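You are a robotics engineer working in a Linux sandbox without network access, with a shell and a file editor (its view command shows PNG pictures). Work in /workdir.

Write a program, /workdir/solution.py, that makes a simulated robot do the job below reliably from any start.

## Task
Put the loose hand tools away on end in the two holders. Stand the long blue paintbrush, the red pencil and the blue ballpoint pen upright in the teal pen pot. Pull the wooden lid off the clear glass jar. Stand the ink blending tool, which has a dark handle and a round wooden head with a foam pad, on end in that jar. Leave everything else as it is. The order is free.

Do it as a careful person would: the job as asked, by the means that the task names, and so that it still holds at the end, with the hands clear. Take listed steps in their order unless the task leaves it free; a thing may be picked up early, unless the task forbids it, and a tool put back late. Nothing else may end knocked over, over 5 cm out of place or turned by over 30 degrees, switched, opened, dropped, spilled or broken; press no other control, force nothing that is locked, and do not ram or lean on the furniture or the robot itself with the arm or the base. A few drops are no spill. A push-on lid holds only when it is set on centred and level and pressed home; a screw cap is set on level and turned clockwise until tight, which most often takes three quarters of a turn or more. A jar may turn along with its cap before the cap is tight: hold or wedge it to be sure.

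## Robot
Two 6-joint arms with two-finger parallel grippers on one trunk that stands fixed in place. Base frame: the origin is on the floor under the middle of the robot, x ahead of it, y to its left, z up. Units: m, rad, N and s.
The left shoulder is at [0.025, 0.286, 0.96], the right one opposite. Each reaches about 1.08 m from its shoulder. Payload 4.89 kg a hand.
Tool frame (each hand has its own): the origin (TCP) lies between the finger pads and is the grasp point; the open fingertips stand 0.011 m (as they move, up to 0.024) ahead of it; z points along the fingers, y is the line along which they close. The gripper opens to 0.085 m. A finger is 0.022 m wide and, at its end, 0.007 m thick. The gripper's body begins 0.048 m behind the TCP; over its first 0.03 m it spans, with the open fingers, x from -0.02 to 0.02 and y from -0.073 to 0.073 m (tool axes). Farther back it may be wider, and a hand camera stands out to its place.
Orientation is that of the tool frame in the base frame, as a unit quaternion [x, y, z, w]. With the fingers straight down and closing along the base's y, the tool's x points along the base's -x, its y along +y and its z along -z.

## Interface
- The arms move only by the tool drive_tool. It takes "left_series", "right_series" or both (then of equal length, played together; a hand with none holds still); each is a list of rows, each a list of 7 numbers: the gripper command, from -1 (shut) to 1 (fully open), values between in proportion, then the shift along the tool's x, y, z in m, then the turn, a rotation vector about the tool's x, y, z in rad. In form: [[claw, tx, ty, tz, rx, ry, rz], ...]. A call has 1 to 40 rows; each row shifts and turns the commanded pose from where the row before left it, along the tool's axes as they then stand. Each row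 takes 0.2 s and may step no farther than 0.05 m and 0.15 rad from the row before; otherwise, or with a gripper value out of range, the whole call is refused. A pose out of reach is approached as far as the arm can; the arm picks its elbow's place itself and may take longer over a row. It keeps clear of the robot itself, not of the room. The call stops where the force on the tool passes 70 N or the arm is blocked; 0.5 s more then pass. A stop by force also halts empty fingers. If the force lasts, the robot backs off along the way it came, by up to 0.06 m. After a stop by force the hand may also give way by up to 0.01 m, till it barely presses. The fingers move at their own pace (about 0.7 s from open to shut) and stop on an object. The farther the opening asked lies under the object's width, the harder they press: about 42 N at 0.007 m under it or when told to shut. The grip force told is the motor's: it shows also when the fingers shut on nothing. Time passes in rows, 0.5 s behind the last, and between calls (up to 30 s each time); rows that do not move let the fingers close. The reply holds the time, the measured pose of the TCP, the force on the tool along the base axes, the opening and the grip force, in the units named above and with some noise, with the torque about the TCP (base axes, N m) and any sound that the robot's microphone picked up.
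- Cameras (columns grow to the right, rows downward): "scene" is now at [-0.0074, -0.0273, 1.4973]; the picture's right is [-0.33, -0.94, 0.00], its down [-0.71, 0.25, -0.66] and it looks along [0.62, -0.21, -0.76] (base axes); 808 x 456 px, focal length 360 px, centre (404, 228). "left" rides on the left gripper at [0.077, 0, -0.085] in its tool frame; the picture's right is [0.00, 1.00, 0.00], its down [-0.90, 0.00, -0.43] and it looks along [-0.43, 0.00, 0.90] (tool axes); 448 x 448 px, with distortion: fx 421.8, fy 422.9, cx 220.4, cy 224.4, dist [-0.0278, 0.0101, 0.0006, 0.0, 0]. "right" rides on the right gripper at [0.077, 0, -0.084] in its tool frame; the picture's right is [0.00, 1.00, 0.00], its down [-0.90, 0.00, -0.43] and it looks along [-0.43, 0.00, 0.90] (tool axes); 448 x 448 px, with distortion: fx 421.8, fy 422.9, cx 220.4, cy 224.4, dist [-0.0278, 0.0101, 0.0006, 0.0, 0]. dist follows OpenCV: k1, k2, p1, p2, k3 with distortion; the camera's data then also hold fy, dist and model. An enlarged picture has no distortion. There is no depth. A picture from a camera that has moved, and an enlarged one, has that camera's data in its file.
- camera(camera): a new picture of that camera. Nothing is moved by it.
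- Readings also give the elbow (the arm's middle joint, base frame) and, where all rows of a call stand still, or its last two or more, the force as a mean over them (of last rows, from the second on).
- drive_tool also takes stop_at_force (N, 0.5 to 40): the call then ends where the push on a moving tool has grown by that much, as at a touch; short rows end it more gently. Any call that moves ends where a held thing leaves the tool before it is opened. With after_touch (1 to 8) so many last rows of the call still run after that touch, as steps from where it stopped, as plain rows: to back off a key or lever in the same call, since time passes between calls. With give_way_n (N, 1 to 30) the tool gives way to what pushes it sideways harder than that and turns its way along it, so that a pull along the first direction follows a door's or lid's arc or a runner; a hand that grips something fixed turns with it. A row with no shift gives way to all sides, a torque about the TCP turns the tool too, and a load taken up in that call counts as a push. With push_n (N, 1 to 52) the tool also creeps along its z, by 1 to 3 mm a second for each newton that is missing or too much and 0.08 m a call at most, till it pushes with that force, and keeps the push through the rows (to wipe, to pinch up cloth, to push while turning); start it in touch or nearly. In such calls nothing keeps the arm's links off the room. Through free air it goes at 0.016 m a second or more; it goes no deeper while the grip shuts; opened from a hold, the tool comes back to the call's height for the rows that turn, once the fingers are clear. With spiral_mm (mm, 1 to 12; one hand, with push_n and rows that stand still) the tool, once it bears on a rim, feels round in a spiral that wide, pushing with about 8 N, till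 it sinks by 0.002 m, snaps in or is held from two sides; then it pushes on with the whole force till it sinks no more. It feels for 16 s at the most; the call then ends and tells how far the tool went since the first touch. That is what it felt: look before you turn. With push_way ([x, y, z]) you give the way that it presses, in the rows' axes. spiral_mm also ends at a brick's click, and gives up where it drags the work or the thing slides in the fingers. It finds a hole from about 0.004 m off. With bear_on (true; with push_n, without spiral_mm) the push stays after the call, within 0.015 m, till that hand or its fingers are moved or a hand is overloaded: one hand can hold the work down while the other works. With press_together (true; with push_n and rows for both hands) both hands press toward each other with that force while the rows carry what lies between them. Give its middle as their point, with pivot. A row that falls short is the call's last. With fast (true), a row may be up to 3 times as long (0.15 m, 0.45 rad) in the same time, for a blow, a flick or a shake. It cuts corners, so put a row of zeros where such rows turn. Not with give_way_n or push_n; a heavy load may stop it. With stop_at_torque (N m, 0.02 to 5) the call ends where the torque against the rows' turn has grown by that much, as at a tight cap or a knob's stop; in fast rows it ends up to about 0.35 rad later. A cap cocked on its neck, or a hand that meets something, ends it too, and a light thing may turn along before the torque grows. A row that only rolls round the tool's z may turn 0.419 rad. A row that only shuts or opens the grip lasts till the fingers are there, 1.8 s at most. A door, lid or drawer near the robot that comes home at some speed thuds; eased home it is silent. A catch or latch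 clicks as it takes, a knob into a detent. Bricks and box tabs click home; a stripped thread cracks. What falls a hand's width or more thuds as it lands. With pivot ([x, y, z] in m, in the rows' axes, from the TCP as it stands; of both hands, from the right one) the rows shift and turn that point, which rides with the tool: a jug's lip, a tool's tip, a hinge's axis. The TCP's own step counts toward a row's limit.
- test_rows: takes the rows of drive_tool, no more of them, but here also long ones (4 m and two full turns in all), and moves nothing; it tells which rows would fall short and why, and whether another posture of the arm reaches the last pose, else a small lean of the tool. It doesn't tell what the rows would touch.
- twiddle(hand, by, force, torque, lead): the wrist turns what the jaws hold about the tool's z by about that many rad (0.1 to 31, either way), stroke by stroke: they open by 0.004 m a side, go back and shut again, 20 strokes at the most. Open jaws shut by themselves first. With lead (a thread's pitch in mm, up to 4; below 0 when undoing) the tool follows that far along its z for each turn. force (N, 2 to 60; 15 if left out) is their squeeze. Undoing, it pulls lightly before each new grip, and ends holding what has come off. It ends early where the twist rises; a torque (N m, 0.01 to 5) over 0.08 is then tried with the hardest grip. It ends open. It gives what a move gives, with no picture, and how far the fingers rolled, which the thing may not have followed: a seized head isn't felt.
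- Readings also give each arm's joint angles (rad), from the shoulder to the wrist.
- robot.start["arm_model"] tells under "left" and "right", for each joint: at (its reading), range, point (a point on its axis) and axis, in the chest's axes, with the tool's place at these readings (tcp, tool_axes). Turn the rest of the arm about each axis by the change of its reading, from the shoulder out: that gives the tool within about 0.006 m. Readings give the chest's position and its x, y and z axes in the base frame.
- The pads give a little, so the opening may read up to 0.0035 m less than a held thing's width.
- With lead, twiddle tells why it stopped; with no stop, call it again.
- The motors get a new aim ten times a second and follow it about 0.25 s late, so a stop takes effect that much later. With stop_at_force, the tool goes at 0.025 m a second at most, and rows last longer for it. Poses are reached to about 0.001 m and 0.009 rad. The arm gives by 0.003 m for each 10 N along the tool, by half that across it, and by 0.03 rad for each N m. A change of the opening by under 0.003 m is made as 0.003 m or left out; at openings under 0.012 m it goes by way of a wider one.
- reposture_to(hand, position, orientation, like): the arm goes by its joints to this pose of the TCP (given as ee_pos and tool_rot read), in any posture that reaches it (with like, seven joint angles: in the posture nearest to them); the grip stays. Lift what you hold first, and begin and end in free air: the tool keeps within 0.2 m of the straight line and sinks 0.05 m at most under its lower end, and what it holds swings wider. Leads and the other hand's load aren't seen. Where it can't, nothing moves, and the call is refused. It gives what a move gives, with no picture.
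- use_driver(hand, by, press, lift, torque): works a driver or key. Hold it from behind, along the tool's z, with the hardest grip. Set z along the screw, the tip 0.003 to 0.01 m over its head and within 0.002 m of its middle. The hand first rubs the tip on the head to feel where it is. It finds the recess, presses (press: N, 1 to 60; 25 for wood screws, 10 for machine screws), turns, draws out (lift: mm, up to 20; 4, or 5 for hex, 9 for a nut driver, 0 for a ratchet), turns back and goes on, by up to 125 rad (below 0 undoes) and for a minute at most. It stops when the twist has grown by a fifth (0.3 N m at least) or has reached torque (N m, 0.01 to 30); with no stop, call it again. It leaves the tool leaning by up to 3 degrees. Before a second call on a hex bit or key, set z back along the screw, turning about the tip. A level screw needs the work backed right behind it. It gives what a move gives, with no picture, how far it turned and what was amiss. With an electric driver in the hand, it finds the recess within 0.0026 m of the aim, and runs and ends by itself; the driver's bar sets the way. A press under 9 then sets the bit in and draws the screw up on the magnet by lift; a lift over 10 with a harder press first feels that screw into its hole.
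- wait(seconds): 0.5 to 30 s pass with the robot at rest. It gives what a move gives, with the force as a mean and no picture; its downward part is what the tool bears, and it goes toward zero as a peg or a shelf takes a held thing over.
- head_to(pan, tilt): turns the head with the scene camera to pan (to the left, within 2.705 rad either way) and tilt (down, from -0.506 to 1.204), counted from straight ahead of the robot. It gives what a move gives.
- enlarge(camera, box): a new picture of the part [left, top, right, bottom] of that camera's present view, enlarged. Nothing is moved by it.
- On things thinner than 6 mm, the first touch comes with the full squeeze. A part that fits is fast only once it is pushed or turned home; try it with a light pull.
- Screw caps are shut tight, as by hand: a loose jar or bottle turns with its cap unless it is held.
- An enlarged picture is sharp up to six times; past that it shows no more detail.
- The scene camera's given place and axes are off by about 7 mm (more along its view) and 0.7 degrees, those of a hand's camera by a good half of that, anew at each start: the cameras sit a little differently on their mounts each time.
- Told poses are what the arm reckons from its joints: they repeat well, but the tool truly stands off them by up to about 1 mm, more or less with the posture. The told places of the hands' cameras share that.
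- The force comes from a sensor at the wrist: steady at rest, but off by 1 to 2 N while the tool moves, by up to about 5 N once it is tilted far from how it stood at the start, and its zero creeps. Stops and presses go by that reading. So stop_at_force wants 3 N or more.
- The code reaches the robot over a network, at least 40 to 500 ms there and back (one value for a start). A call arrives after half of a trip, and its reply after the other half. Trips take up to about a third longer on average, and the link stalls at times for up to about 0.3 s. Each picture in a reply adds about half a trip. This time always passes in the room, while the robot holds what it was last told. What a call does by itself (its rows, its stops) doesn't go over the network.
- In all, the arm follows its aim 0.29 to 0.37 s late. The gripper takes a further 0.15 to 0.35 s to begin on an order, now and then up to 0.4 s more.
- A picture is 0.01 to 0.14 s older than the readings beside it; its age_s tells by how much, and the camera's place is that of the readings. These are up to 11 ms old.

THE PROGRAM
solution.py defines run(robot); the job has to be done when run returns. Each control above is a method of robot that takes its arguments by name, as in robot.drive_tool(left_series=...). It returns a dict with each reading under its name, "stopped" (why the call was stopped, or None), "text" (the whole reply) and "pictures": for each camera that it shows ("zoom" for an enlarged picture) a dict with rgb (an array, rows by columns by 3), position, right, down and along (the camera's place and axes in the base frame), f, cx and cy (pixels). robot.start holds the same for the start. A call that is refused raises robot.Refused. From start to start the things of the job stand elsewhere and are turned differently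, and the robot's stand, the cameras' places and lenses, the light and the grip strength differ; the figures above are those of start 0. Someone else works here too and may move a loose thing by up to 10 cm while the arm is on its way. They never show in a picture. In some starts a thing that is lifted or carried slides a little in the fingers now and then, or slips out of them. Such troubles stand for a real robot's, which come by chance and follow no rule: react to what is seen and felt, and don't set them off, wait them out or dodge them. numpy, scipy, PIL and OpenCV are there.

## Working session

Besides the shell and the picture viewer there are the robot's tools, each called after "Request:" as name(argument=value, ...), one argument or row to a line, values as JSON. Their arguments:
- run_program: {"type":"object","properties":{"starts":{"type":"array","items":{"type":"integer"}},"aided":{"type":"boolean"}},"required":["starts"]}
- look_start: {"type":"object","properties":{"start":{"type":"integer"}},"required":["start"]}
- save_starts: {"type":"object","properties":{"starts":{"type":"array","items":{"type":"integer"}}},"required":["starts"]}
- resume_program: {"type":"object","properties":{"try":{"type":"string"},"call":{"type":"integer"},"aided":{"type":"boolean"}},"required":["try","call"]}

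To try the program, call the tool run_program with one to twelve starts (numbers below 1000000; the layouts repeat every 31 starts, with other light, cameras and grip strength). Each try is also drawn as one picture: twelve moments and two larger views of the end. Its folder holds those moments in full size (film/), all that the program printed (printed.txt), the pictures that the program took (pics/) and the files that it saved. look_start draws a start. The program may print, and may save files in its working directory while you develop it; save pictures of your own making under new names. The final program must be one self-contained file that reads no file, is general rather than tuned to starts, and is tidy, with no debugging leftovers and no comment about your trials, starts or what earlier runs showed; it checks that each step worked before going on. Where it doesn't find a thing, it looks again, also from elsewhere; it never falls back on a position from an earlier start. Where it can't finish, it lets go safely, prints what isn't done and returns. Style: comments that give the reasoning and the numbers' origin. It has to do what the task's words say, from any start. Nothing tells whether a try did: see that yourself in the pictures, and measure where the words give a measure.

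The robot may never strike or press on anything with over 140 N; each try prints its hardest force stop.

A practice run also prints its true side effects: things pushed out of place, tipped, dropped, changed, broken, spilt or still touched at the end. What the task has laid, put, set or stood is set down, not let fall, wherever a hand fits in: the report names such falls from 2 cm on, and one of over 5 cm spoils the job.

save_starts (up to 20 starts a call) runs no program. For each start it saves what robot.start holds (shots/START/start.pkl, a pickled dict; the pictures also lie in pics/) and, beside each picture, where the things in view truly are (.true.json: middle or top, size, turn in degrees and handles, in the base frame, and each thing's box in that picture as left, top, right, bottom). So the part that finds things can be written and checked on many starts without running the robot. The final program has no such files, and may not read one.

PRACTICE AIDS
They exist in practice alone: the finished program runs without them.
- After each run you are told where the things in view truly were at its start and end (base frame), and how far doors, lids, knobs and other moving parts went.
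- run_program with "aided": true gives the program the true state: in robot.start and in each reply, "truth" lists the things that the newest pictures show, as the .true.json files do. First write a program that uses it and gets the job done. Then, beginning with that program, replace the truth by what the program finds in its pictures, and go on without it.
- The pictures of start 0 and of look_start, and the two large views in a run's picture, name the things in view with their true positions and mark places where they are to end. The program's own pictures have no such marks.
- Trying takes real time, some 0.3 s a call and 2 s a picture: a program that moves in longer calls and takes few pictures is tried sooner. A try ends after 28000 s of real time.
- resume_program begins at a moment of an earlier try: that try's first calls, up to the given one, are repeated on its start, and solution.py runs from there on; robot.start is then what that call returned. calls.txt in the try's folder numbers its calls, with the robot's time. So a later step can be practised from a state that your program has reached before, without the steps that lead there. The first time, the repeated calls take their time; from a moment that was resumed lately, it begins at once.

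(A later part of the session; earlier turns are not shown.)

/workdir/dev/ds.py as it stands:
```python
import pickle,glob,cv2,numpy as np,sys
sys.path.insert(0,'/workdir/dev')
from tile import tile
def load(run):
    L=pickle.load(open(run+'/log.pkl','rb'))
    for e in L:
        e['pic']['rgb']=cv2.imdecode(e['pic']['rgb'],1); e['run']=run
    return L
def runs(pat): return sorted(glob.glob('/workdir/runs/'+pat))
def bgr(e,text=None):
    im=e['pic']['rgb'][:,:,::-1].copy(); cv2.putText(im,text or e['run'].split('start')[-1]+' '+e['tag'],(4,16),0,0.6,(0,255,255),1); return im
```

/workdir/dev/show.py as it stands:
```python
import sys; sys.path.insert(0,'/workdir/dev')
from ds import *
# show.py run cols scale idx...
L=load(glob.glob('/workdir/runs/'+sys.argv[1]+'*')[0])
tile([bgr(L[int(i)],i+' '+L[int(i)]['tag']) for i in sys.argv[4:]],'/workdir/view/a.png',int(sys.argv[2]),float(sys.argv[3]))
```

```bash
cd /workdir; grep -v " pic \| strip\|  stop stopped.*force\|  stop stopped.*push" runs/015_start0/trace.txt | cut -c1-175
```

```text
  7     6   can pot [0.17, 0.58, 0.57] [ 0.7806 -0.0391] err[-32.4   7.9] reach 0.68
  7     6   can closed jar [0.69, 0.71, 0.21] [ 0.6977 -0.2211] err[-20.3  11.9] reach 0.68
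  7     6   tools pencil 0.97 err[-24.6  10.3] | ink bl 0.91 err[-24.    0.7] | paintb 0.9 err[-26.    3.6] | pen 0.77 err[-25.1  19.9] 7.2s
 19    41   mount [ 0.3  1.6 -6.1 -0.1 -4.3 -0.8] agree 0.77 6 2.8s
 32    70   mount [ 0.3  2.5 -3.1 -5.6 -5.2 -0.3] agree 0.82 6 4.1s
 35    80   can pot [0.69] [ 0.815  -0.0479] err[ 2.  -0.9] reach 0.2
 37    85   can pot [0.57] [ 0.7796 -0.039 ] err[-33.4   8. ] reach 0.06
 40    85   can pot [0.0, 0.58, 0.57] [ 0.8158 -0.0477] err[ 2.8 -0.7] reach 0.02
 40    85   can closed jar [0.7, 0.7, 0.21] [ 0.7322 -0.2302] err[14.2  2.8] reach 0.68
 40    85   tools pencil 0.97 err[11.   0.4] | ink bl 0.93 err[14.1 -8.6] | paintb 0.9 err[ 8.3 -6.8] | pen 0.77 err[10.  11.5] 8.2s
 40    85 OPEN_JAR
 42   100   can closed jar [1.0] [ 0.7188 -0.2333] err[ 0.8 -0.3] reach 0.2
 43   104   opening ('left', 'tilt 0.25', [array([ 0.7188, -0.2333])]) 0.4s
 45   109   can closed jar [0.72] [ 0.7188 -0.2339] err[ 0.8 -0.9] reach 0.03
 47   117   feel left False short [ 0.6  1.1 -0.1] last 23 F [0.3 1.3 0.2]
 48   119   grip left 0.000 -> 0.0795
 52   136   feel right False short [-0.2  0.6 -0. ] last 45 F [ 2.1 -0.3  1.6]
 53   138   grip right 0.000 -> 0.0801
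 54   141   stop None ['heard: pop']
 55   144   grip right 0.085 -> 0.0850
 57   150 LAY_LID left  
 60   165   feel left True short [-0.2  0.3 11.6] last 24 F [0.3 0.9 0.6]
 61   167   grip left 0.085 -> 0.0850
 66   172   can pot [0.0, 0.58, 0.58] [ 0.816  -0.0479] err[ 3.  -0.9] reach 0.02
 66   172   can jar [0.45, 0.46, 0.0] [ 0.7235 -0.2292] err[4.5 2.8] reach 0.02
 66   172   can lid [0.0, 0.0, 0.77] [0.6971 0.4464] err[24.1 -4.6] reach 0.02
 66   172   tools pencil 0.97 err[11.   0.3] | ink bl 0.93 err[14.  -8.5] | paintb 0.91 err[ 8.1 -6.9] | pen 0.77 err[ 9.9 10.8] 6.2s
 66   172 PUT_AWAY ink blending tool
 68   184   can jar [0.62] [ 0.7179 -0.2334] err[-1.1 -1.4] reach 0.2
 71   191   tools ink bl 0.99 err[2.8 1.6] | pen 0.71 err[ 67.4 710.5] 1.7s
 72   196   handover ink blending tool left @0.016 t0.0 f1 [0.6823 0.2003 0.8284] slant -0.00 roll 3.1 2.0s
 72   196 PICK ink blending tool 
 74   201   again ink blending tool 0.95 err[2.8 1.1] moved [ 0.  -0.5  0. ]
 77   208   feel left True short [0.2 0.  5.2] last 10 F [0.5 0.4 1.4]
 79   211   grip left 0.000 -> 0.0312
 81   218 TAKE ink blending tool  
 83   223   held ink blending tool 0.72 foot moved [-14.2   0.    0.9] swing 4.2 err[  8.  -12.7   9. ] prior err[ 2.1 -2.5  0.9]
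 86   231   feel right False short [-0.   0.1  0. ] last 5 F [ 1.  -0.7  1.6]
 87   232   grip right 0.000 -> 0.0231
 88   234   grip left 0.056 -> 0.0555
 90   240 INSERT right
 93   250   can jar [0.45] [ 0.7151 -0.231 ] err[-3.9  1. ] reach 0.12
 93   250   held ink blending tool 0.94 foot moved [ 2.   0.  13.5] swing 7.5 err[0.3 0.4 2.7] prior err[ 0.3 -2.7 16.6]
 96   254   can jar [0.45] [ 0.715  -0.2313] err[-4.   0.7] reach 0.12
 96   254   held ink blending tool 1.0 foot moved [-2.2  0.   0.4] swing 2.5 err[-0.6  0.3  2.5] prior err[-0.6 -0.2  2.7]
 99   266   feel right True short [ 0.1 -1.  21.7] last 36 F [ 0.3 -0.1  0.5]
101   269   grip right 0.031 -> 0.0315
105   278   upright ink blending tool 0.88 lean 4 err[ 3.7 -2.7 -1.6] prior err[-0.1 -0.4 -1.5]
109   284   can pot [0.0, 0.59, 0.57] [ 0.8158 -0.0479] err[ 2.8 -0.9] reach 0.02
109   284   can jar [0.42, 0.41, 0.0] [ 0.7272 -0.2301] err[8.2 1.9] reach 0.02
109   284   can lid [0.0, 0.0, 0.76] [0.6972 0.4466] err[24.2 -4.4] reach 0.02
109   284   tools pencil 0.97 err[11.   0.4] | paintb 0.91 err[ 8.1 -6.8] | pen 0.76 err[10.5 11.6] 3.1s
109   284 PUT_AWAY pen
111   293   can pot [0.9] [ 0.8137 -0.0464] err[0.7 0.6] reach 0.2
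113   298   tools pen 0.97 err[ 0.9 -1.4] 0.9s
114   301   handover pen right @0.048 t0.0 f-1 [ 0.6787 -0.4464  0.8483] slant 0.85 roll 4.7 2.6s
114   301 PICK pen 
116   309   again pen 0.97 err[ 1.  -1.7] moved [ 0.2 -0.3  0. ]
119   316   feel right True short [ 0.1 -0.2  4.8] last 10 F [0.  0.4 0.2]
121   319   grip right 0.000 -> 0.0099
123   325 TAKE pen  
125   330   held pen 0.69 foot moved [ 0.   0.  -3.6] swing 1.5 err[ 0.6 -1.5  1.2] prior err[ 1.3 -0.4  0. ]
128   338   feel left False short [ 0.   0.1 -0.2] last 5 F [-0.5  2.9 -1.1]
129   340   grip left 0.000 -> 0.0099
130   341   grip right 0.033 -> 0.0336
132   347 INSERT left
135   356   can pot [0.6] [ 0.8138 -0.0491] err[ 0.8 -2.1] reach 0.12
135   356   held pen 0.87 foot moved [-0.3  0.   1.2] swing 0.1 err[ 2.2 -0.6 -0.2] prior err[ 1.4 -0.1  0.4]
138   369   feel left True short [-0.6  0.2 17.8] last 36 F [1.6 1.7 0.2]
140   375   grip left 0.032 -> 0.0312
144   385   upright pen 0.93 lean 18 err[ 1.8 -2.9  0.5] prior err[ 2.  -1.3 -0.1]
148   389   can pot [0.0, 0.51, 0.52] [ 0.8162 -0.0476] err[ 3.2 -0.6] reach 0.02
148   389   can jar [0.41, 0.4, 0.0] [ 0.7265 -0.2253] err[7.5 6.7] reach 0.02
148   389   can lid [0.0, 0.0, 0.75] [0.6967 0.4464] err[23.7 -4.6] reach 0.02
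148   389   tools pencil 0.97 err[10.5  0.6] | paintb 0.91 err[ 8.1 -7. ] 1.9s
148   389 PUT_AWAY pencil
150   397   can pot [0.89] [ 0.8146 -0.0474] err[ 1.6 -0.4] reach 0.2
152   401   tools pencil 0.98 err[0.9 0.6] | paintb 0.65 err[-1.5  0.2] 1.1s
153   406   handover pencil right @0.065 t0.0 f1 [ 0.7045 -0.0382  0.82  ] slant 0.55 roll 0.0 6.0s
153   406 PICK pencil 
155   417   again pencil 0.97 err[0.  0.2] moved [-0.9 -0.4  0. ]
158   424   feel right True short [0.7 0.1 5. ] last 10 F [-0.1  0.   0.7]
160   427   grip right 0.000 -> 0.0069
162   430 TAKE pencil  
164   435   held pencil 1.0 foot moved [-0.2  0.  -5. ] swing 4.4 err[-1.1  0.2 -0.4] prior err[-1.2  0.2  1.2]
167   443   feel left False short [ 0.7 -0.2  0.2] last 5 F [-0.4  3.3 -1.6]
168   445   grip left 0.000 -> 0.0072
169   446   grip right 0.031 -> 0.0309
171   453 INSERT left
175   469   can pot [0.55] [ 0.813  -0.0511] err[-0.  -4.1] reach 0.12
175   469   held pencil 0.82 foot moved [-7.   0.   3.2] swing 4.9 err[0.5 0.  1.1] prior err[0.3 0.2 0.5]
178   483   feel left True short [ 1.3 -0.3 18.8] last 36 F [0.7 1.5 0.3]
180   489   grip left 0.030 -> 0.0300
184   500   upright pencil 0.92 lean 31 err[2.9 0.8 1.9] prior err[12.8 -0.7  8.8]
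184   500   upright pen 0.98 lean 18 err[ 1.5 -3.1  0.4] prior err[ 4.8 -6.   0.5]
188   504   can pot [0.0, 0.48, 0.48] [ 0.8142 -0.0477] err[ 2.2 -0.7] reach 0.02
188   504   can jar [0.4, 0.41, 0.0] [ 0.7235 -0.2292] err[4.5 2.8] reach 0.02
188   504   can lid [0.0, 0.0, 0.75] [0.6961 0.4472] err[23.1 -3.8] reach 0.02
188   504   tools paintb 0.91 err[ 8.1 -7. ] 1.4s
188   504 PUT_AWAY paintbrush
190   512   can pot [0.77] [ 0.8122 -0.0467] err[0.2 0.3] reach 0.2
192   515   tools paintb 0.97 err[1.9 0.4] 0.4s
193   520   handover paintbrush right @0.085 t-0.3 f1 [0.731  0.1576 0.8221] slant 0.85 roll 0.0 4.7s
193   520 PICK paintbrush 
195   530   again paintbrush 0.95 err[1.5 0.8] moved [-0.4  0.4  0. ]
198   536   feel right True short [ 0.2 -0.4  4.7] last 10 F [0.1 0.7 0.1]
200   540   grip right 0.000 -> 0.0069
202   544 TAKE paintbrush  
204   547   held paintbrush 0.96 foot moved [-11.4   0.  -31.3] swing 20.7 err[-1.6 -4.1 -6.9] prior err[ 1.2  0.8 -0.5]
207   556   feel left False short [ 0.   0.1 -1. ] last 5 F [-2.3  0.8 -1.3]
208   558   grip left 0.000 -> 0.0075
209   560   grip right 0.031 -> 0.0309
211   567 INSERT left
214   580   can pot [0.55] [ 0.8135 -0.0527] err[ 1.5 -5.7] reach 0.12
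214   580   held paintbrush 0.93 foot moved [-23.4   0.   14.1] swing 16.5 err[0.7 0.2 1.2] prior err[ 6.6  0.2 -2.4]
217   586   can pot [0.51] [ 0.837  -0.0123] err[25.  34.7] reach 0.12
217   586   held paintbrush 0.93 foot moved [ -9.3   0.  -13.2] swing 0.6 err[ 0.8  0.2 16.6] prior err[ 1.1 -0.1  0.4]
220   590   can pot [0.52] [ 0.8117 -0.051 ] err[-0.3 -4. ] reach 0.12
220   590   held paintbrush 0.98 foot moved [-0.6  0.   0. ] swing 0.2 err[ 0.8  0.2 17.3] prior err[ 0.8  0.2 17. ]
223   594   can pot [0.53] [ 0.8112 -0.0495] err[-0.8 -2.5] reach 0.12
223   594   held paintbrush 0.99 foot moved [ 1.2  0.  -0.3] swing 0.5 err[ 1.1 -0.3 17.1] prior err[ 1.2 -0.3 17.5]
226   606   feel left True short [ 0.8 -0.3 34.7] last 36 F [1.7 1.3 0.2]
228   612   grip left 0.030 -> 0.0309
232   623   upright paintbrush 0.46 lean 28 err[ 6.3 -3.1  6.1] prior err[  7.2 -11.1  13. ]
232   623   upright pencil 0.74 lean 28 err[3.1 2.1 1.1] prior err[-2.  -2.8 -1.1]
232   623   upright pen 0.83 lean 22 err[ 4.3 -4.3 -1.1] prior err[ 3.5 -8.7  0.4]
236   628   can pot [0.0, 0.41, 0.41] None  reach 0.02
236   628   can pot [0.17, 0.41, 0.42] None  reach 0.68
236   628   can jar [0.41, 0.4, 0.0] [ 0.7266 -0.23  ] err[7.6 2. ] reach 0.02
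236   628   can lid [0.0, 0.0, 0.76] [0.6969 0.4474] err[23.9 -3.6] reach 0.02
236   628   tools  0.0s
236   628 CHECK
238   637   upright ink blending tool 0.97 lean 8 err[ 1.6 -6.6 -1.9] prior err[ 3.7 -2.7 -1.6]
240   640   upright paintbrush 0.57 lean 35 err[ 4.  -4.9 -0.5] prior err[ 6.3 -3.1  6.1]
240   640   upright pencil 0.51 lean 30 err[-19.1   9.4  -0.9] prior err[3.1 2.1 1.1]
240   640   upright pen 0.97 lean 19 err[ 5.5 -2.   0.2] prior err[ 4.3 -4.3 -1.1]
244   646   can pot [0.0, 0.4, 0.41] None  reach 0.02
244   646   can pot [0.18, 0.4, 0.41] None  reach 0.68
244   646   can jar [0.42, 0.4, 0.0] [ 0.7246 -0.2292] err[5.6 2.8] reach 0.02
244   646   can lid [0.0, 0.0, 0.77] [0.6972 0.4474] err[24.2 -3.6] reach 0.02
244   646   tools  0.0s
```

View /workdir/runs/015_start0/film.png

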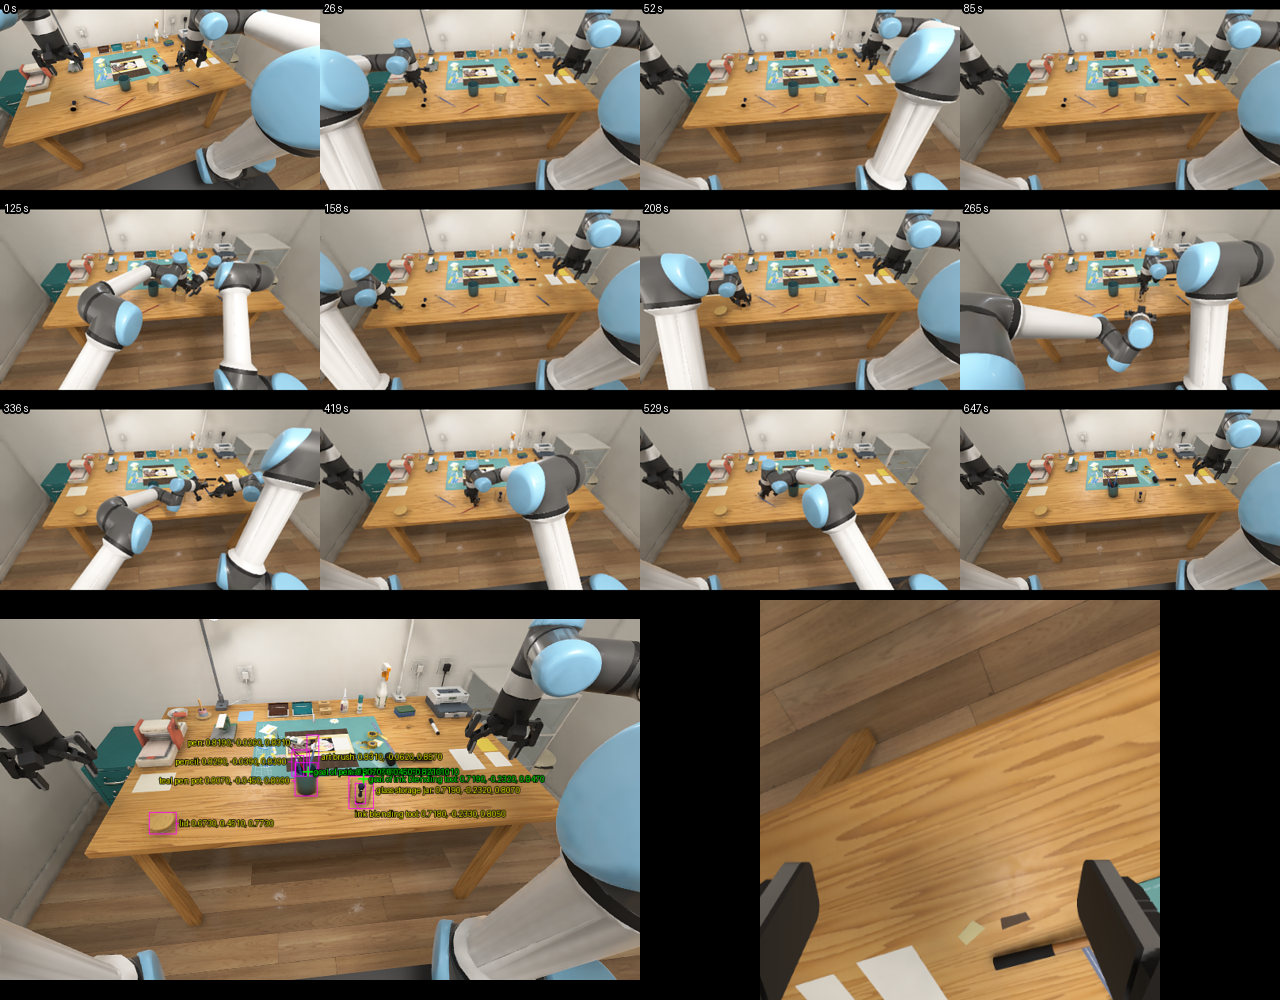

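```bash
cd /workdir && f(){ grep -v " strip\|  stop stopped.*force\|  stop stopped.*push\|reach 0.02$\|reach 0.68\|pic .* scene\|mount\|calibrate" $1 | cut -c1-150; }; f runs/015_start3/trace.txt | awk '/OPEN_JAR/{p=1} /PUT_AWAY ink/{p=0} /PUT_AWAY paintb/{p=1} p' | head -120
```

```text
 40    83 OPEN_JAR
 42    95 pic 21 right inspect
 42    95   can closed jar [1.0] [ 0.6982 -0.4358] err[-1.8  0.2] reach 0.2
 43    98   opening ('right', 'tilt 0.00', [array([ 0.6982, -0.4358]), array([ 0.732, -0.22 ]), array([ 0.732, -0.22 ])]) 0.6s
 45   102 pic 22 right take_jar
 45   102   can closed jar [0.89] [ 0.699 -0.436] err[-1. -0.] reach 0.03
 47   110   feel right False short [ 0.6 -0.7  0.4] last 23 F [-0.3  1.   0.9]
 48   112   grip right 0.000 -> 0.0797
 51   123   feel right True short [ 0.6  0.7 16.1] last 32 F [-0.2  0.7 -1.6]
 52   132 TROUBLE in open_jar the left arm fell 0.31 m short
 52   132 LET_GO left
 53   134 LET_GO right
 54   135   feel right True short [ -0.1  -0.1 110.8] last 0 F [-0.1  1.2 -2.1]
 55   137   grip right 0.085 -> 0.0850
 61   151   tools pencil 0.98 err[-4.   2.3] | pen 0.95 err[11.3 -3.3] | ink bl 0.92 err[-0.6  2.5] | paintb 0.9 err[3.  1.8] 4.5s
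 61   151 OPEN_JAR
 63   159 pic 26 right inspect
 63   159   can closed jar [0.99] [ 0.7319 -0.2193] err[-1.1  0.7] reach 0.2
 64   162   opening ('left', 'tilt 0.50', [array([ 0.7319, -0.2193])]) 0.5s
 66   168 pic 27 left take_jar
 66   168   can closed jar [0.91] [ 0.7342 -0.22  ] err[1.2 0. ] reach 0.03
 68   175   feel left False short [-0.1  0.4 -0.2] last 23 F [0.6 0.8 0.4]
 69   177   stop None ['heard: pop']
 69   177   grip left 0.000 -> 0.0784
 73   193   feel right False short [ 0.5 -0.  -0.3] last 45 F [-3.9  1.4  0.7]
 74   195   grip right 0.000 -> 0.0787
 76   200   grip right 0.085 -> 0.0850
 78   206 LAY_LID left  
 81   218   feel left True short [-0.1  0.2 11.7] last 24 F [0.4 0.5 1.3]
 82   219   grip left 0.085 -> 0.0850
 87   225   tools pencil 0.98 err[-4.   2.4] | pen 0.95 err[10.8 -2.4] | ink bl 0.91 err[-0.6  2.5] | paintb 0.89 err[3.  1.8] 4.7s
 87   225 RETURN_JAR
 89   235 pic 31 right inspect
 89   235   can jar [0.6] [ 0.7309 -0.2206] err[-3.1 -0.6] reach 0.2
 92   241 pic 32 right take_jar
 92   241   can jar [0.53] [ 0.7289 -0.2219] err[-5.1 -1.9] reach 0.03
 94   250   feel right False short [-0.3 -0.6  0.3] last 32 F [-0.3  1.1  0. ]
 95   253   grip right 0.000 -> 0.0790
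 98   263   feel right True short [ 0.2 -0.2 15.9] last 32 F [-0.2  1.4 -2.3]
 99   265   grip right 0.085 -> 0.0850
104   269   tools pencil 0.98 err[-4.   2.4] | pen 0.95 err[10.2 -2.2] | ink bl 0.91 err[-0.5  2.6] | paintb 0.89 err[3.  1.8] 4.2s
225   592 PUT_AWAY paintbrush
227   600 pic 63 right inspect
227   600   can pot [0.68] [ 0.7045 -0.0384] err[ 0.5 -0.4] reach 0.2
229   603 pic 64 right inspect
229   603   tools paintb 0.95 err[-1.2 -0.2] 0.6s
230   608   handover paintbrush right @0.085 t-0.3 f1 [ 0.832  -0.0959  0.8221] slant 0.85 roll 0.0 4.7s
230   608 PICK paintbrush 
232   616 pic 65 right pick
232   616   again paintbrush 0.95 err[-1.1 -0.2] moved [ 0.1 -0.   0. ]
235   623   feel right True short [-0.  -0.5  4.9] last 10 F [-1.   1.5  0.7]
237   626   grip right 0.000 -> 0.0068
239   630 TAKE paintbrush  
241   634 pic 66 left take
241   634   held paintbrush 0.74 foot moved [-19.3   0.   34.9] swing 29.7 err[-0.8 14.9 26.9] prior err[-0.9  0.7 -1.1]
244   644   feel left False short [ 0.4 -0.1 -0.3] last 5 F [0.  0.2 0. ]
245   646   grip left 0.000 -> 0.0000
246   647   grip left 0.032 -> 0.0329
247   650 TROUBLE in take the paintbrush is not in the left hand
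247   650 TROUBLE in put_away the paintbrush is not in the left hand
247   650 LET_GO left
248   654 LET_GO right
251   663   feel right True short [ 0.1  0.  26.7] last 0 F [-1.2  1.2  0.7]
252   665   grip right 0.019 -> 0.0189
257   672   tools paintb 0.92 err[ 7. -2.] 1.3s
257   672 PUT_AWAY paintbrush
259   679 pic 70 right inspect
259   679   can pot [0.7] [ 0.7043 -0.0382] err[ 0.3 -0.2] reach 0.2
261   684 pic 71 right inspect
261   684   tools paintb 0.96 err[-0.7 -0.6] 0.4s
262   688   handover paintbrush right @0.085 t0.0 f1 [ 0.832  -0.1975  0.8199] slant 0.55 roll 0.0 3.9s
262   688 PICK paintbrush 
264   696 pic 72 right pick
264   696   again paintbrush 0.99 err[-1.  -0.5] moved [-0.4  0.   0. ]
267   702   feel right True short [-0.3  0.3  5.1] last 10 F [0.3 0.6 0.1]
269   705   grip right 0.000 -> 0.0071
271   709 TAKE paintbrush  
273   713 pic 73 left take
273   713   held paintbrush 0.96 foot moved [-18.5   0.   17.4] swing 14.7 err[ 0.  14.6  9.7] prior err[ 0.  -0.3 -1.4]
276   722   feel left False short [-0.3  0.5  0.9] last 5 F [1.  1.6 0.9]
277   723   grip left 0.000 -> 0.0000
278   725   grip left 0.032 -> 0.0329
279   728 TROUBLE in take the paintbrush is not in the left hand
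279   728 TROUBLE in put_away the paintbrush is not in the left hand
279   728 LET_GO left
280   731 LET_GO right
283   741   feel right True short [ 0.4  0.5 24.4] last 0 F [0.  1.  0.7]
284   743   grip right 0.019 -> 0.0192
289   750   tools paintb 0.96 err[ 7.9 -1.4] 1.2s
289   750 PUT_AWAY paintbrush
291   757 pic 77 right inspect
291   757   can pot [0.76] [ 0.704  -0.0377] err[0.  0.3] reach 0.2
293   760 pic 78 right inspect
293   760   tools paintb 0.96 err[-1.4 -1. ] 0.5s
294   764   handover paintbrush right @0.085 t-0.3 f1 [ 0.832  -0.2459  0.8221] slant 0.55 roll 0.0 2.2s
294   764 PICK paintbrush 
296   770 pic 79 right pick
296   770   again paintbrush 0.95 err[-2.1 -1. ] moved [-0.7 -0.   0. ]
299   777   feel right True short [-0.2 -0.2  5.1] last 10 F [-1.1  1.3  1.1]
301   780   grip right 0.000 -> 0.0000
301   780 TROUBLE in pick the paintbrush is not in the right hand
301   780 TROUBLE in put_away the paintbrush is not in the right hand
301   780 LET_GO left
302   783 LET_GO right
303   785   grip right 0.012 -> 0.0121
309   794   tools paintb 0.97 err[ 7.4 -2.7] 1.2s
309   794 PUT_AWAY paintbrush
311   801 pic 83 left inspect
311   801   can pot [0.66] [ 0.7063 -0.0392] err[ 2.3 -1.2] reach 0.2
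314   809 pic 84 right inspect
314   809   tools paintb 0.95 err[-0.8  0.7] 0.3s
315   812   handover paintbrush right @0.085 t0.0 f-1 [ 0.7486 -0.2988  0.8514] slant 0.55 roll 4.7 3.4s
315   812 PICK paintbrush 
317   818 pic 85 right pick
317   818   again paintbrush 0.92 err[-0.7  0.7] moved [0.1 0.1 0. ]
320   825   feel right True short [-0.1 -0.   5.2] last 10 F [0.3 0.  0.3]
322   828   grip right 0.000 -> 0.0071
324   832 TAKE paintbrush  
326   838 pic 86 left take
326   838   held paintbrush 0.73 foot moved [-2.5  0.   4. ] swing 2.6 err[ 0.5 -1.5  0.2] prior err[-0.9  1.   0.1]
```

```bash
cd /workdir && grep -h -B7 "TROUBLE in \(take\|pick\|insert\)" runs/015_start114/trace.txt runs/015_start5/trace.txt | grep -v "stop stopped" | cut -c1-150; grep -h "  held" runs/015_start{3,5,114}/trace.txt | cut -c1-150
```

```text
119   324   grip right 0.000 -> 0.0099
121   329 TAKE pen  
123   335 pic 38 left take
123   335   held pen 0.67 foot moved [47.9 -0.  -8.4] swing 4.8 err[-37.1  23.1  20.6] prior err[ 0.1  1.6 -0.3]
126   344   feel left False short [-0.1  0.4 -0.1] last 5 F [-2.1  1.2  0. ]
127   345   grip left 0.000 -> 0.0000
128   347   grip left 0.034 -> 0.0340
129   350 TROUBLE in take the pen is not in the left hand
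--
191   533   grip left 0.000 -> 0.0071
193   538 TAKE pencil  
195   542 pic 54 right take
195   542   held pencil 0.94 foot moved [-5.3  0.  52.2] swing 30.5 err[ 1.4  3.1 -8.4] prior err[-2.  -2.6  0.2]
197   548   feel right True short [ -6.2 -10.   61.3] last 5 F [ 0.7  0.1 -0.8]
198   549   grip right 0.032 -> 0.0320
199   551 TROUBLE in take the fingers met something at the pencil
--
222   614   grip left 0.000 -> 0.0068
224   618 TAKE pencil  
226   623 pic 61 right take
226   623   held pencil 0.86 foot moved [-41.   -0.    7.7] swing 5.7 err[18.9 33.4  2. ] prior err[-1.9 -2.5  1.1]
228   629   feel right True short [ -8.5 -15.   13.1] last 5 F [ 2.6 -0.7 -0.2]
229   630   grip right 0.032 -> 0.0316
230   633 TROUBLE in take the fingers met something at the pencil
--
248   683   again pencil 0.92 err[ 0.4 -2.3] moved [ 0.3 -0.2  0. ]
251   690   feel left True short [-0.3  0.2  5.5] last 10 F [-0.9  1.4  1.5]
253   693   grip left 0.000 -> 0.0068
255   698 TAKE pencil  
257   704 pic 68 right take
257   704   held pencil 0.17 foot moved [ 32.4   0.  -10.4] swing 1.3 err[ -0.2  31.2 -11.1] prior err[-0.2 -1.   0.1]
257   704 TROUBLE in take the pencil is not where the right hand was to take it
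--
171   394   grip right 0.000 -> 0.0101
173   399 TAKE pen  
175   405 pic 75 left take
175   405   held pen 0.68 foot moved [  8.7  -0.  -11.5] swing 8.1 err[  2.1 -10.7  -1.8] prior err[ 2.1 -1.3  0.4]
177   411   feel left True short [-22.1   4.7   6.3] last 5 F [-1.9 -0.9 -0.9]
178   412   grip left 0.034 -> 0.0338
179   415 TROUBLE in take the fingers met something at the pen
--
201   474   grip right 0.000 -> 0.0101
203   478 TAKE pen  
205   484 pic 82 left take
205   484   held pen 0.69 foot moved [ -8.9   0.  -11.9] swing 7.9 err[  2.1 -11.   -2.1] prior err[ 2.1 -1.3 -0.3]
207   491   feel left True short [-20.    5.    5.2] last 5 F [-2.  -0.4 -0.4]
208   492   grip left 0.034 -> 0.0338
209   495 TROUBLE in take the fingers met something at the pen
--
274   669   again pencil 0.91 err[4.2 8.9] moved [-0.1  0.   0. ]
277   676   feel left True short [-0.5  0.1  5.1] last 10 F [ 0.6 -0.6  1.5]
279   679   grip left 0.000 -> 0.0076
281   684 TAKE pencil  
283   688 pic 102 right take
283   688   held pencil -0.0 foot moved [-15.3  -0.   41.9] swing 40.1 err[ 0.6 19.1  5.9] prior err[ 0.6  9.3 -4.6]
283   688 TROUBLE in take the pencil is not where the right hand was to take it
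121   316   held ink blending tool 0.8 foot moved [-2.8 -0.  -5. ] swing 2.4 err[ 1.5 -2.   5.1] prior err[ 1.9 -2.7  0.9]
131   345   held ink blending tool 0.98 foot moved [0.1 0.  3. ] swing 0.3 err[1.5 0.6 2.1] prior err[1.4 0.7 5.1]
161   417   held pen 0.98 foot moved [-1.   0.  -2.7] swing 0.7 err[1.  1.6 0.6] prior err[-0.4  0.8 -0.7]
171   442   held pen 0.84 foot moved [ 0.1  0.  -0.6] swing 0.4 err[-0.   1.4 -1. ] prior err[-0.   1.4 -1.3]
201   523   held pencil 1.0 foot moved [ 0.6  0.  -0.1] swing 0.6 err[-0.1  1.7  0.6] prior err[-0.1  0.8  1.1]
212   558   held pencil 0.82 foot moved [ 0.1  0.  -1. ] swing 0.4 err[-1.3  0.8  1.5] prior err[-0.3  0.2  0.8]
241   634   held paintbrush 0.74 foot moved [-19.3   0.   34.9] swing 29.7 err[-0.8 14.9 26.9] prior err[-0.9  0.7 -1.1]
273   713   held paintbrush 0.96 foot moved [-18.5   0.   17.4] swing 14.7 err[ 0.  14.6  9.7] prior err[ 0.  -0.3 -1.4]
326   838   held paintbrush 0.73 foot moved [-2.5  0.   4. ] swing 2.6 err[ 0.5 -1.5  0.2] prior err[-0.9  1.   0.1]
336   863   held paintbrush 0.82 foot moved [-1.3  0.  -1.7] swing 0.1 err[0.5 0.9 1.2] prior err[ 0.3  1.2 -1. ]
175   405   held pen 0.68 foot moved [  8.7  -0.  -11.5] swing 8.1 err[  2.1 -10.7  -1.8] prior err[ 2.1 -1.3  0.4]
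205   484   held pen 0.69 foot moved [ -8.9   0.  -11.9] swing 7.9 err[  2.1 -11.   -2.1] prior err[ 2.1 -1.3 -0.3]
235   564   held pen 0.79 foot moved [ 1.  -0.  -0.5] swing 1.1 err[ 2.3  0.3 -1.2] prior err[ 2.3 -1.  -1.3]
245   590   held pen 0.78 foot moved [ 0.   0.  -1.7] swing 0.4 err[ 0.4 -0.3  1.6] prior err[ 1.  -0.9  0.5]
283   688   held pencil -0.0 foot moved [-15.3  -0.   41.9] swing 40.1 err[ 0.6 19.1  5.9] prior err[ 0.6  9.3 -4.6]
310   760   held pencil 0.96 foot moved [-1.3 -0.  -2.1] swing 0.2 err[-0.4 -0.5  1.1] prior err[-1.4 -2.2  0.1]
320   788   held pencil 0.45 foot moved [-0.   0.   0.1] swing 0.9 err[-1.   0.4  0.8] prior err[0.3 0.1 0.9]
536  1269   held paintbrush 0.86 foot moved [-0.3  0.   1.1] swing 0.2 err[-0.8 -0.5 -1. ] prior err[-0.8 -0.2 -0.3]
546  1295   held paintbrush 0.93 foot moved [ 8.7  0.  -5.2] swing 0.8 err[-0.5 -1.  10.6] prior err[-0.4 -0.6  0.7]
 83   225   held ink blending tool 0.85 foot moved [-0.   0.   0.3] swing 2.5 err[ 1.1 -2.9  2.2] prior err[ 0.4 -1.6  3.6]
 93   252   held ink blending tool 1.0 foot moved [ 1.7  0.  -0.8] swing 1.1 err[ 4.7 -2.8  2. ] prior err[ 5.2 -1.9  1.5]
123   335   held pen 0.67 foot moved [47.9 -0.  -8.4] swing 4.8 err[-37.1  23.1  20.6] prior err[ 0.1  1.6 -0.3]
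155   424   held pen 0.68 foot moved [-0.4 -0.  -2.6] swing 0.0 err[ 1.4 -1.8  1.5] prior err[ 1.4 -0.5 -0.7]
165   451   held pen 0.83 foot moved [ 0.1  0.  -0.4] swing 0.2 err[ 1.3 -0.7  0.2] prior err[ 1.5 -0.7  0.1]
195   542   held pencil 0.94 foot moved [-5.3  0.  52.2] swing 30.5 err[ 1.4  3.1 -8.4] prior err[-2.  -2.6  0.2]
226   623   held pencil 0.86 foot moved [-41.   -0.    7.7] swing 5.7 err[18.9 33.4  2. ] prior err[-1.9 -2.5  1.1]
257   704   held pencil 0.17 foot moved [ 32.4   0.  -10.4] swing 1.3 err[ -0.2  31.2 -11.1] prior err[-0.2 -1.   0.1]
283   774   held paintbrush 1.0 foot moved [0.  0.  0.9] swing 0.7 err[-0.5 -0.6 -0.2] prior err[-0.5 -0.7 -0.6]
293   803   held paintbrush 0.94 foot moved [-5.1  0.  -1.2] swing 1.5 err[0.1 0.  4.3] prior err[-0.5 -0.6  0.7]
322   882   held pencil 1.0 foot moved [-1.1 -0.  -1.3] swing 1.2 err[-0.1 -3.2  1.3] prior err[-0.1 -2.   1.3]
332   910   held pencil 0.75 foot moved [-0.   0.   1.8] swing 0.1 err[ 0.1 -0.   1.1] prior err[-0.7 -0.2  2.6]
```

```bash
cd /workdir
grep -v " strip\|  stop stopped.*force\|  stop stopped.*push\|mount\|calibrate$" runs/015_start5/trace.txt | cut -c1-140 | head -120 | grep -v "pic .* scene"
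```

```text
  7     6   can pot [0.61, 0.63, 0.15] [ 0.671  -0.1897] err[-5.   5.3] reach 0.68
  7     6   can closed jar [0.22, 0.68, 0.65] [ 0.7753 -0.0711] err[-7.7  3.9] reach 0.68
  7     6   tools ink bl 0.92 err[1.7 1.9] | pen 0.9 err[-1.5  9.1] | paintb 0.67 err[ 259.5 -388.6] 7.5s
 35    81 pic 16 right align/inspect
 35    81   can pot [0.4] None  reach 0.2
 37    84 pic 17 right align/inspect
 37    84   can pot [0.28] None  reach 0.2
 39    87 pic 18 right align/inspect
 39    87   can pot [0.41] None  reach 0.2
 41    91 pic 19 right align/inspect
 41    91   can pot [0.66] [ 0.9772 -0.1734] err[301.2  21.6] reach 0.2
 43    94 pic 20 right align/inspect
 43    94   can pot [0.19] None  reach 0.2
 45    97 pic 21 right align/inspect
 45    97   can pot [0.21] None  reach 0.2
 47   101 pic 22 right align/inspect
 47   101   can pot [0.37] None  reach 0.2
 49   104 pic 23 right align/inspect
 49   104   can pot [0.12] None  reach 0.2
 52   114 pic 24 left align/inspect
 52   114   can pot [0.05] None  reach 0.2
 55   124 pic 25 right align/inspect
 55   124   can pot [0.23] None  reach 0.2
 58   132 pic 26 left align/inspect
 58   132   can pot [0.09] None  reach 0.2
 60   136 pic 27 left align/inspect
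 60   136   can pot [0.08] None  reach 0.2
 60   136 LET_GO left
 61   139 LET_GO right
 67   148   can pot [0.01, 0.06, 0.0] None  reach 0.02
 67   148   can pot [0.61, 0.63, 0.15] [ 0.671  -0.1897] err[-5.   5.3] reach 0.68
 67   148   can closed jar [0.0, 0.69, 0.65] [ 0.7753 -0.0714] err[-7.7  3.6] reach 0.02
 67   148   tools ink bl 0.92 err[2.4 2.1] | pen 0.9 err[-1.6  9.3] | paintb 0.68 err[ 261.5 -388.2] 7.1s
 69   162 pic 31 right align/inspect
 69   162   can pot [0.43] [ 0.6815 -0.1911] err[5.5 3.9] reach 0.2
 71   165   can pot [0.63] [ 0.6708 -0.1894] err[-5.2  5.6] reach 0.06
 74   165   can pot [0.61, 0.63, 0.0] [ 0.6818 -0.1912] err[5.8 3.8] reach 0.02
 74   165   can closed jar [0.22, 0.69, 0.67] [ 0.7861 -0.0733] err[3.1 1.7] reach 0.68
 74   165   tools ink bl 0.92 err[12.7  0.4] | pen 0.91 err[9.3 7.4] | paintb 0.68 err[ 276.7 -389.6] 7.3s
 74   165 OPEN_JAR
 76   179 pic 36 right inspect
 76   179   can closed jar [0.5] [ 0.7522 -0.0404] err[-30.8  34.6] reach 0.2
 78   182 pic 37 right inspect
 78   182   can closed jar [0.44] None  reach 0.2
 80   184 pic 38 right inspect
 80   184   can closed jar [0.46] None  reach 0.2
 82   187 pic 39 right inspect
 82   187   can closed jar [0.33] None  reach 0.2
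 84   191 pic 40 right inspect
 84   191   can closed jar [0.34] None  reach 0.2
 86   194 pic 41 right inspect
 86   194   can closed jar [0.56] [ 0.7395 -0.4288] err[ -43.5 -353.8] reach 0.2
 88   197 pic 42 right inspect
 88   197   can closed jar [0.56] [ 0.745  -0.4584] err[ -38.  -383.4] reach 0.2
 89   200   opening ('right', 'tilt 0.00', [array([ 0.745 , -0.4584]), array([ 0.788, -0.22 ]), array([0.713, 0.08 ])]) 0.7s
 91   205 pic 43 right take_jar
 91   205   can closed jar [0.26] None  reach 0.03
 91   205 TROUBLE in open_jar the jar is not where it was
 91   205 LET_GO left
 92   209 LET_GO right
 98   218   can pot [0.62, 0.64, 0.0] [ 0.6818 -0.1912] err[5.8 3.8] reach 0.02
 98   218   can closed jar [0.05, 0.07, 0.0] None  reach 0.02
 98   218   can closed jar [0.23, 0.71, 0.67] [ 0.786  -0.0729] err[3.  2.1] reach 0.68
 98   218   tools ink bl 0.92 err[12.7  0.4] | pen 0.9 err[9.4 7.5] | paintb 0.68 err[ 274.4 -389.5] 5.5s
 98   218 OPEN_JAR
100   230 pic 47 right inspect
100   230   can closed jar [0.37] None  reach 0.2
102   233 pic 48 right inspect
102   233   can closed jar [0.46] None  reach 0.2
104   236 pic 49 right inspect
104   236   can closed jar [0.34] None  reach 0.2
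106   239 pic 50 right inspect
106   239   can closed jar [0.33] None  reach 0.2
108   242 pic 51 right inspect
108   242   can closed jar [0.42] None  reach 0.2
111   249 pic 52 left inspect
111   249   can closed jar [0.15] None  reach 0.2
114   258 pic 53 right inspect
114   258   can closed jar [0.29] None  reach 0.2
117   265 pic 54 left inspect
117   265   can closed jar [0.09] None  reach 0.2
119   268 pic 55 left inspect
119   268   can closed jar [0.09] None  reach 0.2
122   275 pic 56 right inspect
122   275   can closed jar [0.45] None  reach 0.2
124   278 pic 57 right inspect
124   278   can closed jar [0.4] None  reach 0.2
124   278 TROUBLE in open_jar the jar was not found
124   278 LET_GO left
125   281 LET_GO right
131   290   can pot [0.61, 0.63, 0.0] [ 0.6818 -0.1911] err[5.8 3.9] reach 0.02
131   290   can closed jar [0.0, 0.7, 0.65] [ 0.7861 -0.0731] err[3.1 1.9] reach 0.02
131   290   tools ink bl 0.92 err[12.8  0.5] | pen 0.9 err[9.2 7.6] | paintb 0.68 err[ 272.1 -389.8] 6.3s
131   290 OPEN_JAR
133   303 pic 61 right inspect
133   303   can closed jar [0.43] None  reach 0.2
135   305 pic 62 right inspect
135   305   can closed jar [0.6] [ 0.7005 -0.0486] err[-82.5  26.4] reach 0.2
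137   308 pic 63 right inspect
137   308   can closed jar [0.55] [ 0.7133 -0.1177] err[-69.7 -42.7] reach 0.2
139   310 pic 64 right inspect
139   310   can closed jar [0.58] [ 0.7032 -0.0652] err[-79.8   9.8] reach 0.2
141   313 pic 65 right inspect
```

```bash
cd /workdir && python dev/show.py 015_start3 4 0.8 66 73 86 22 && cp view/a.png view/b.png; python dev/show.py 015_start114 4 0.8 38 54 61 68 && python - <<'EOF'
import cv2,numpy as np
a=cv2.imread('/workdir/view/a.png'); b=cv2.imread('/workdir/view/b.png'); cv2.imwrite('/workdir/view/a.png',np.vstack([b,a]))
EOF
```

```text
(no output)
```

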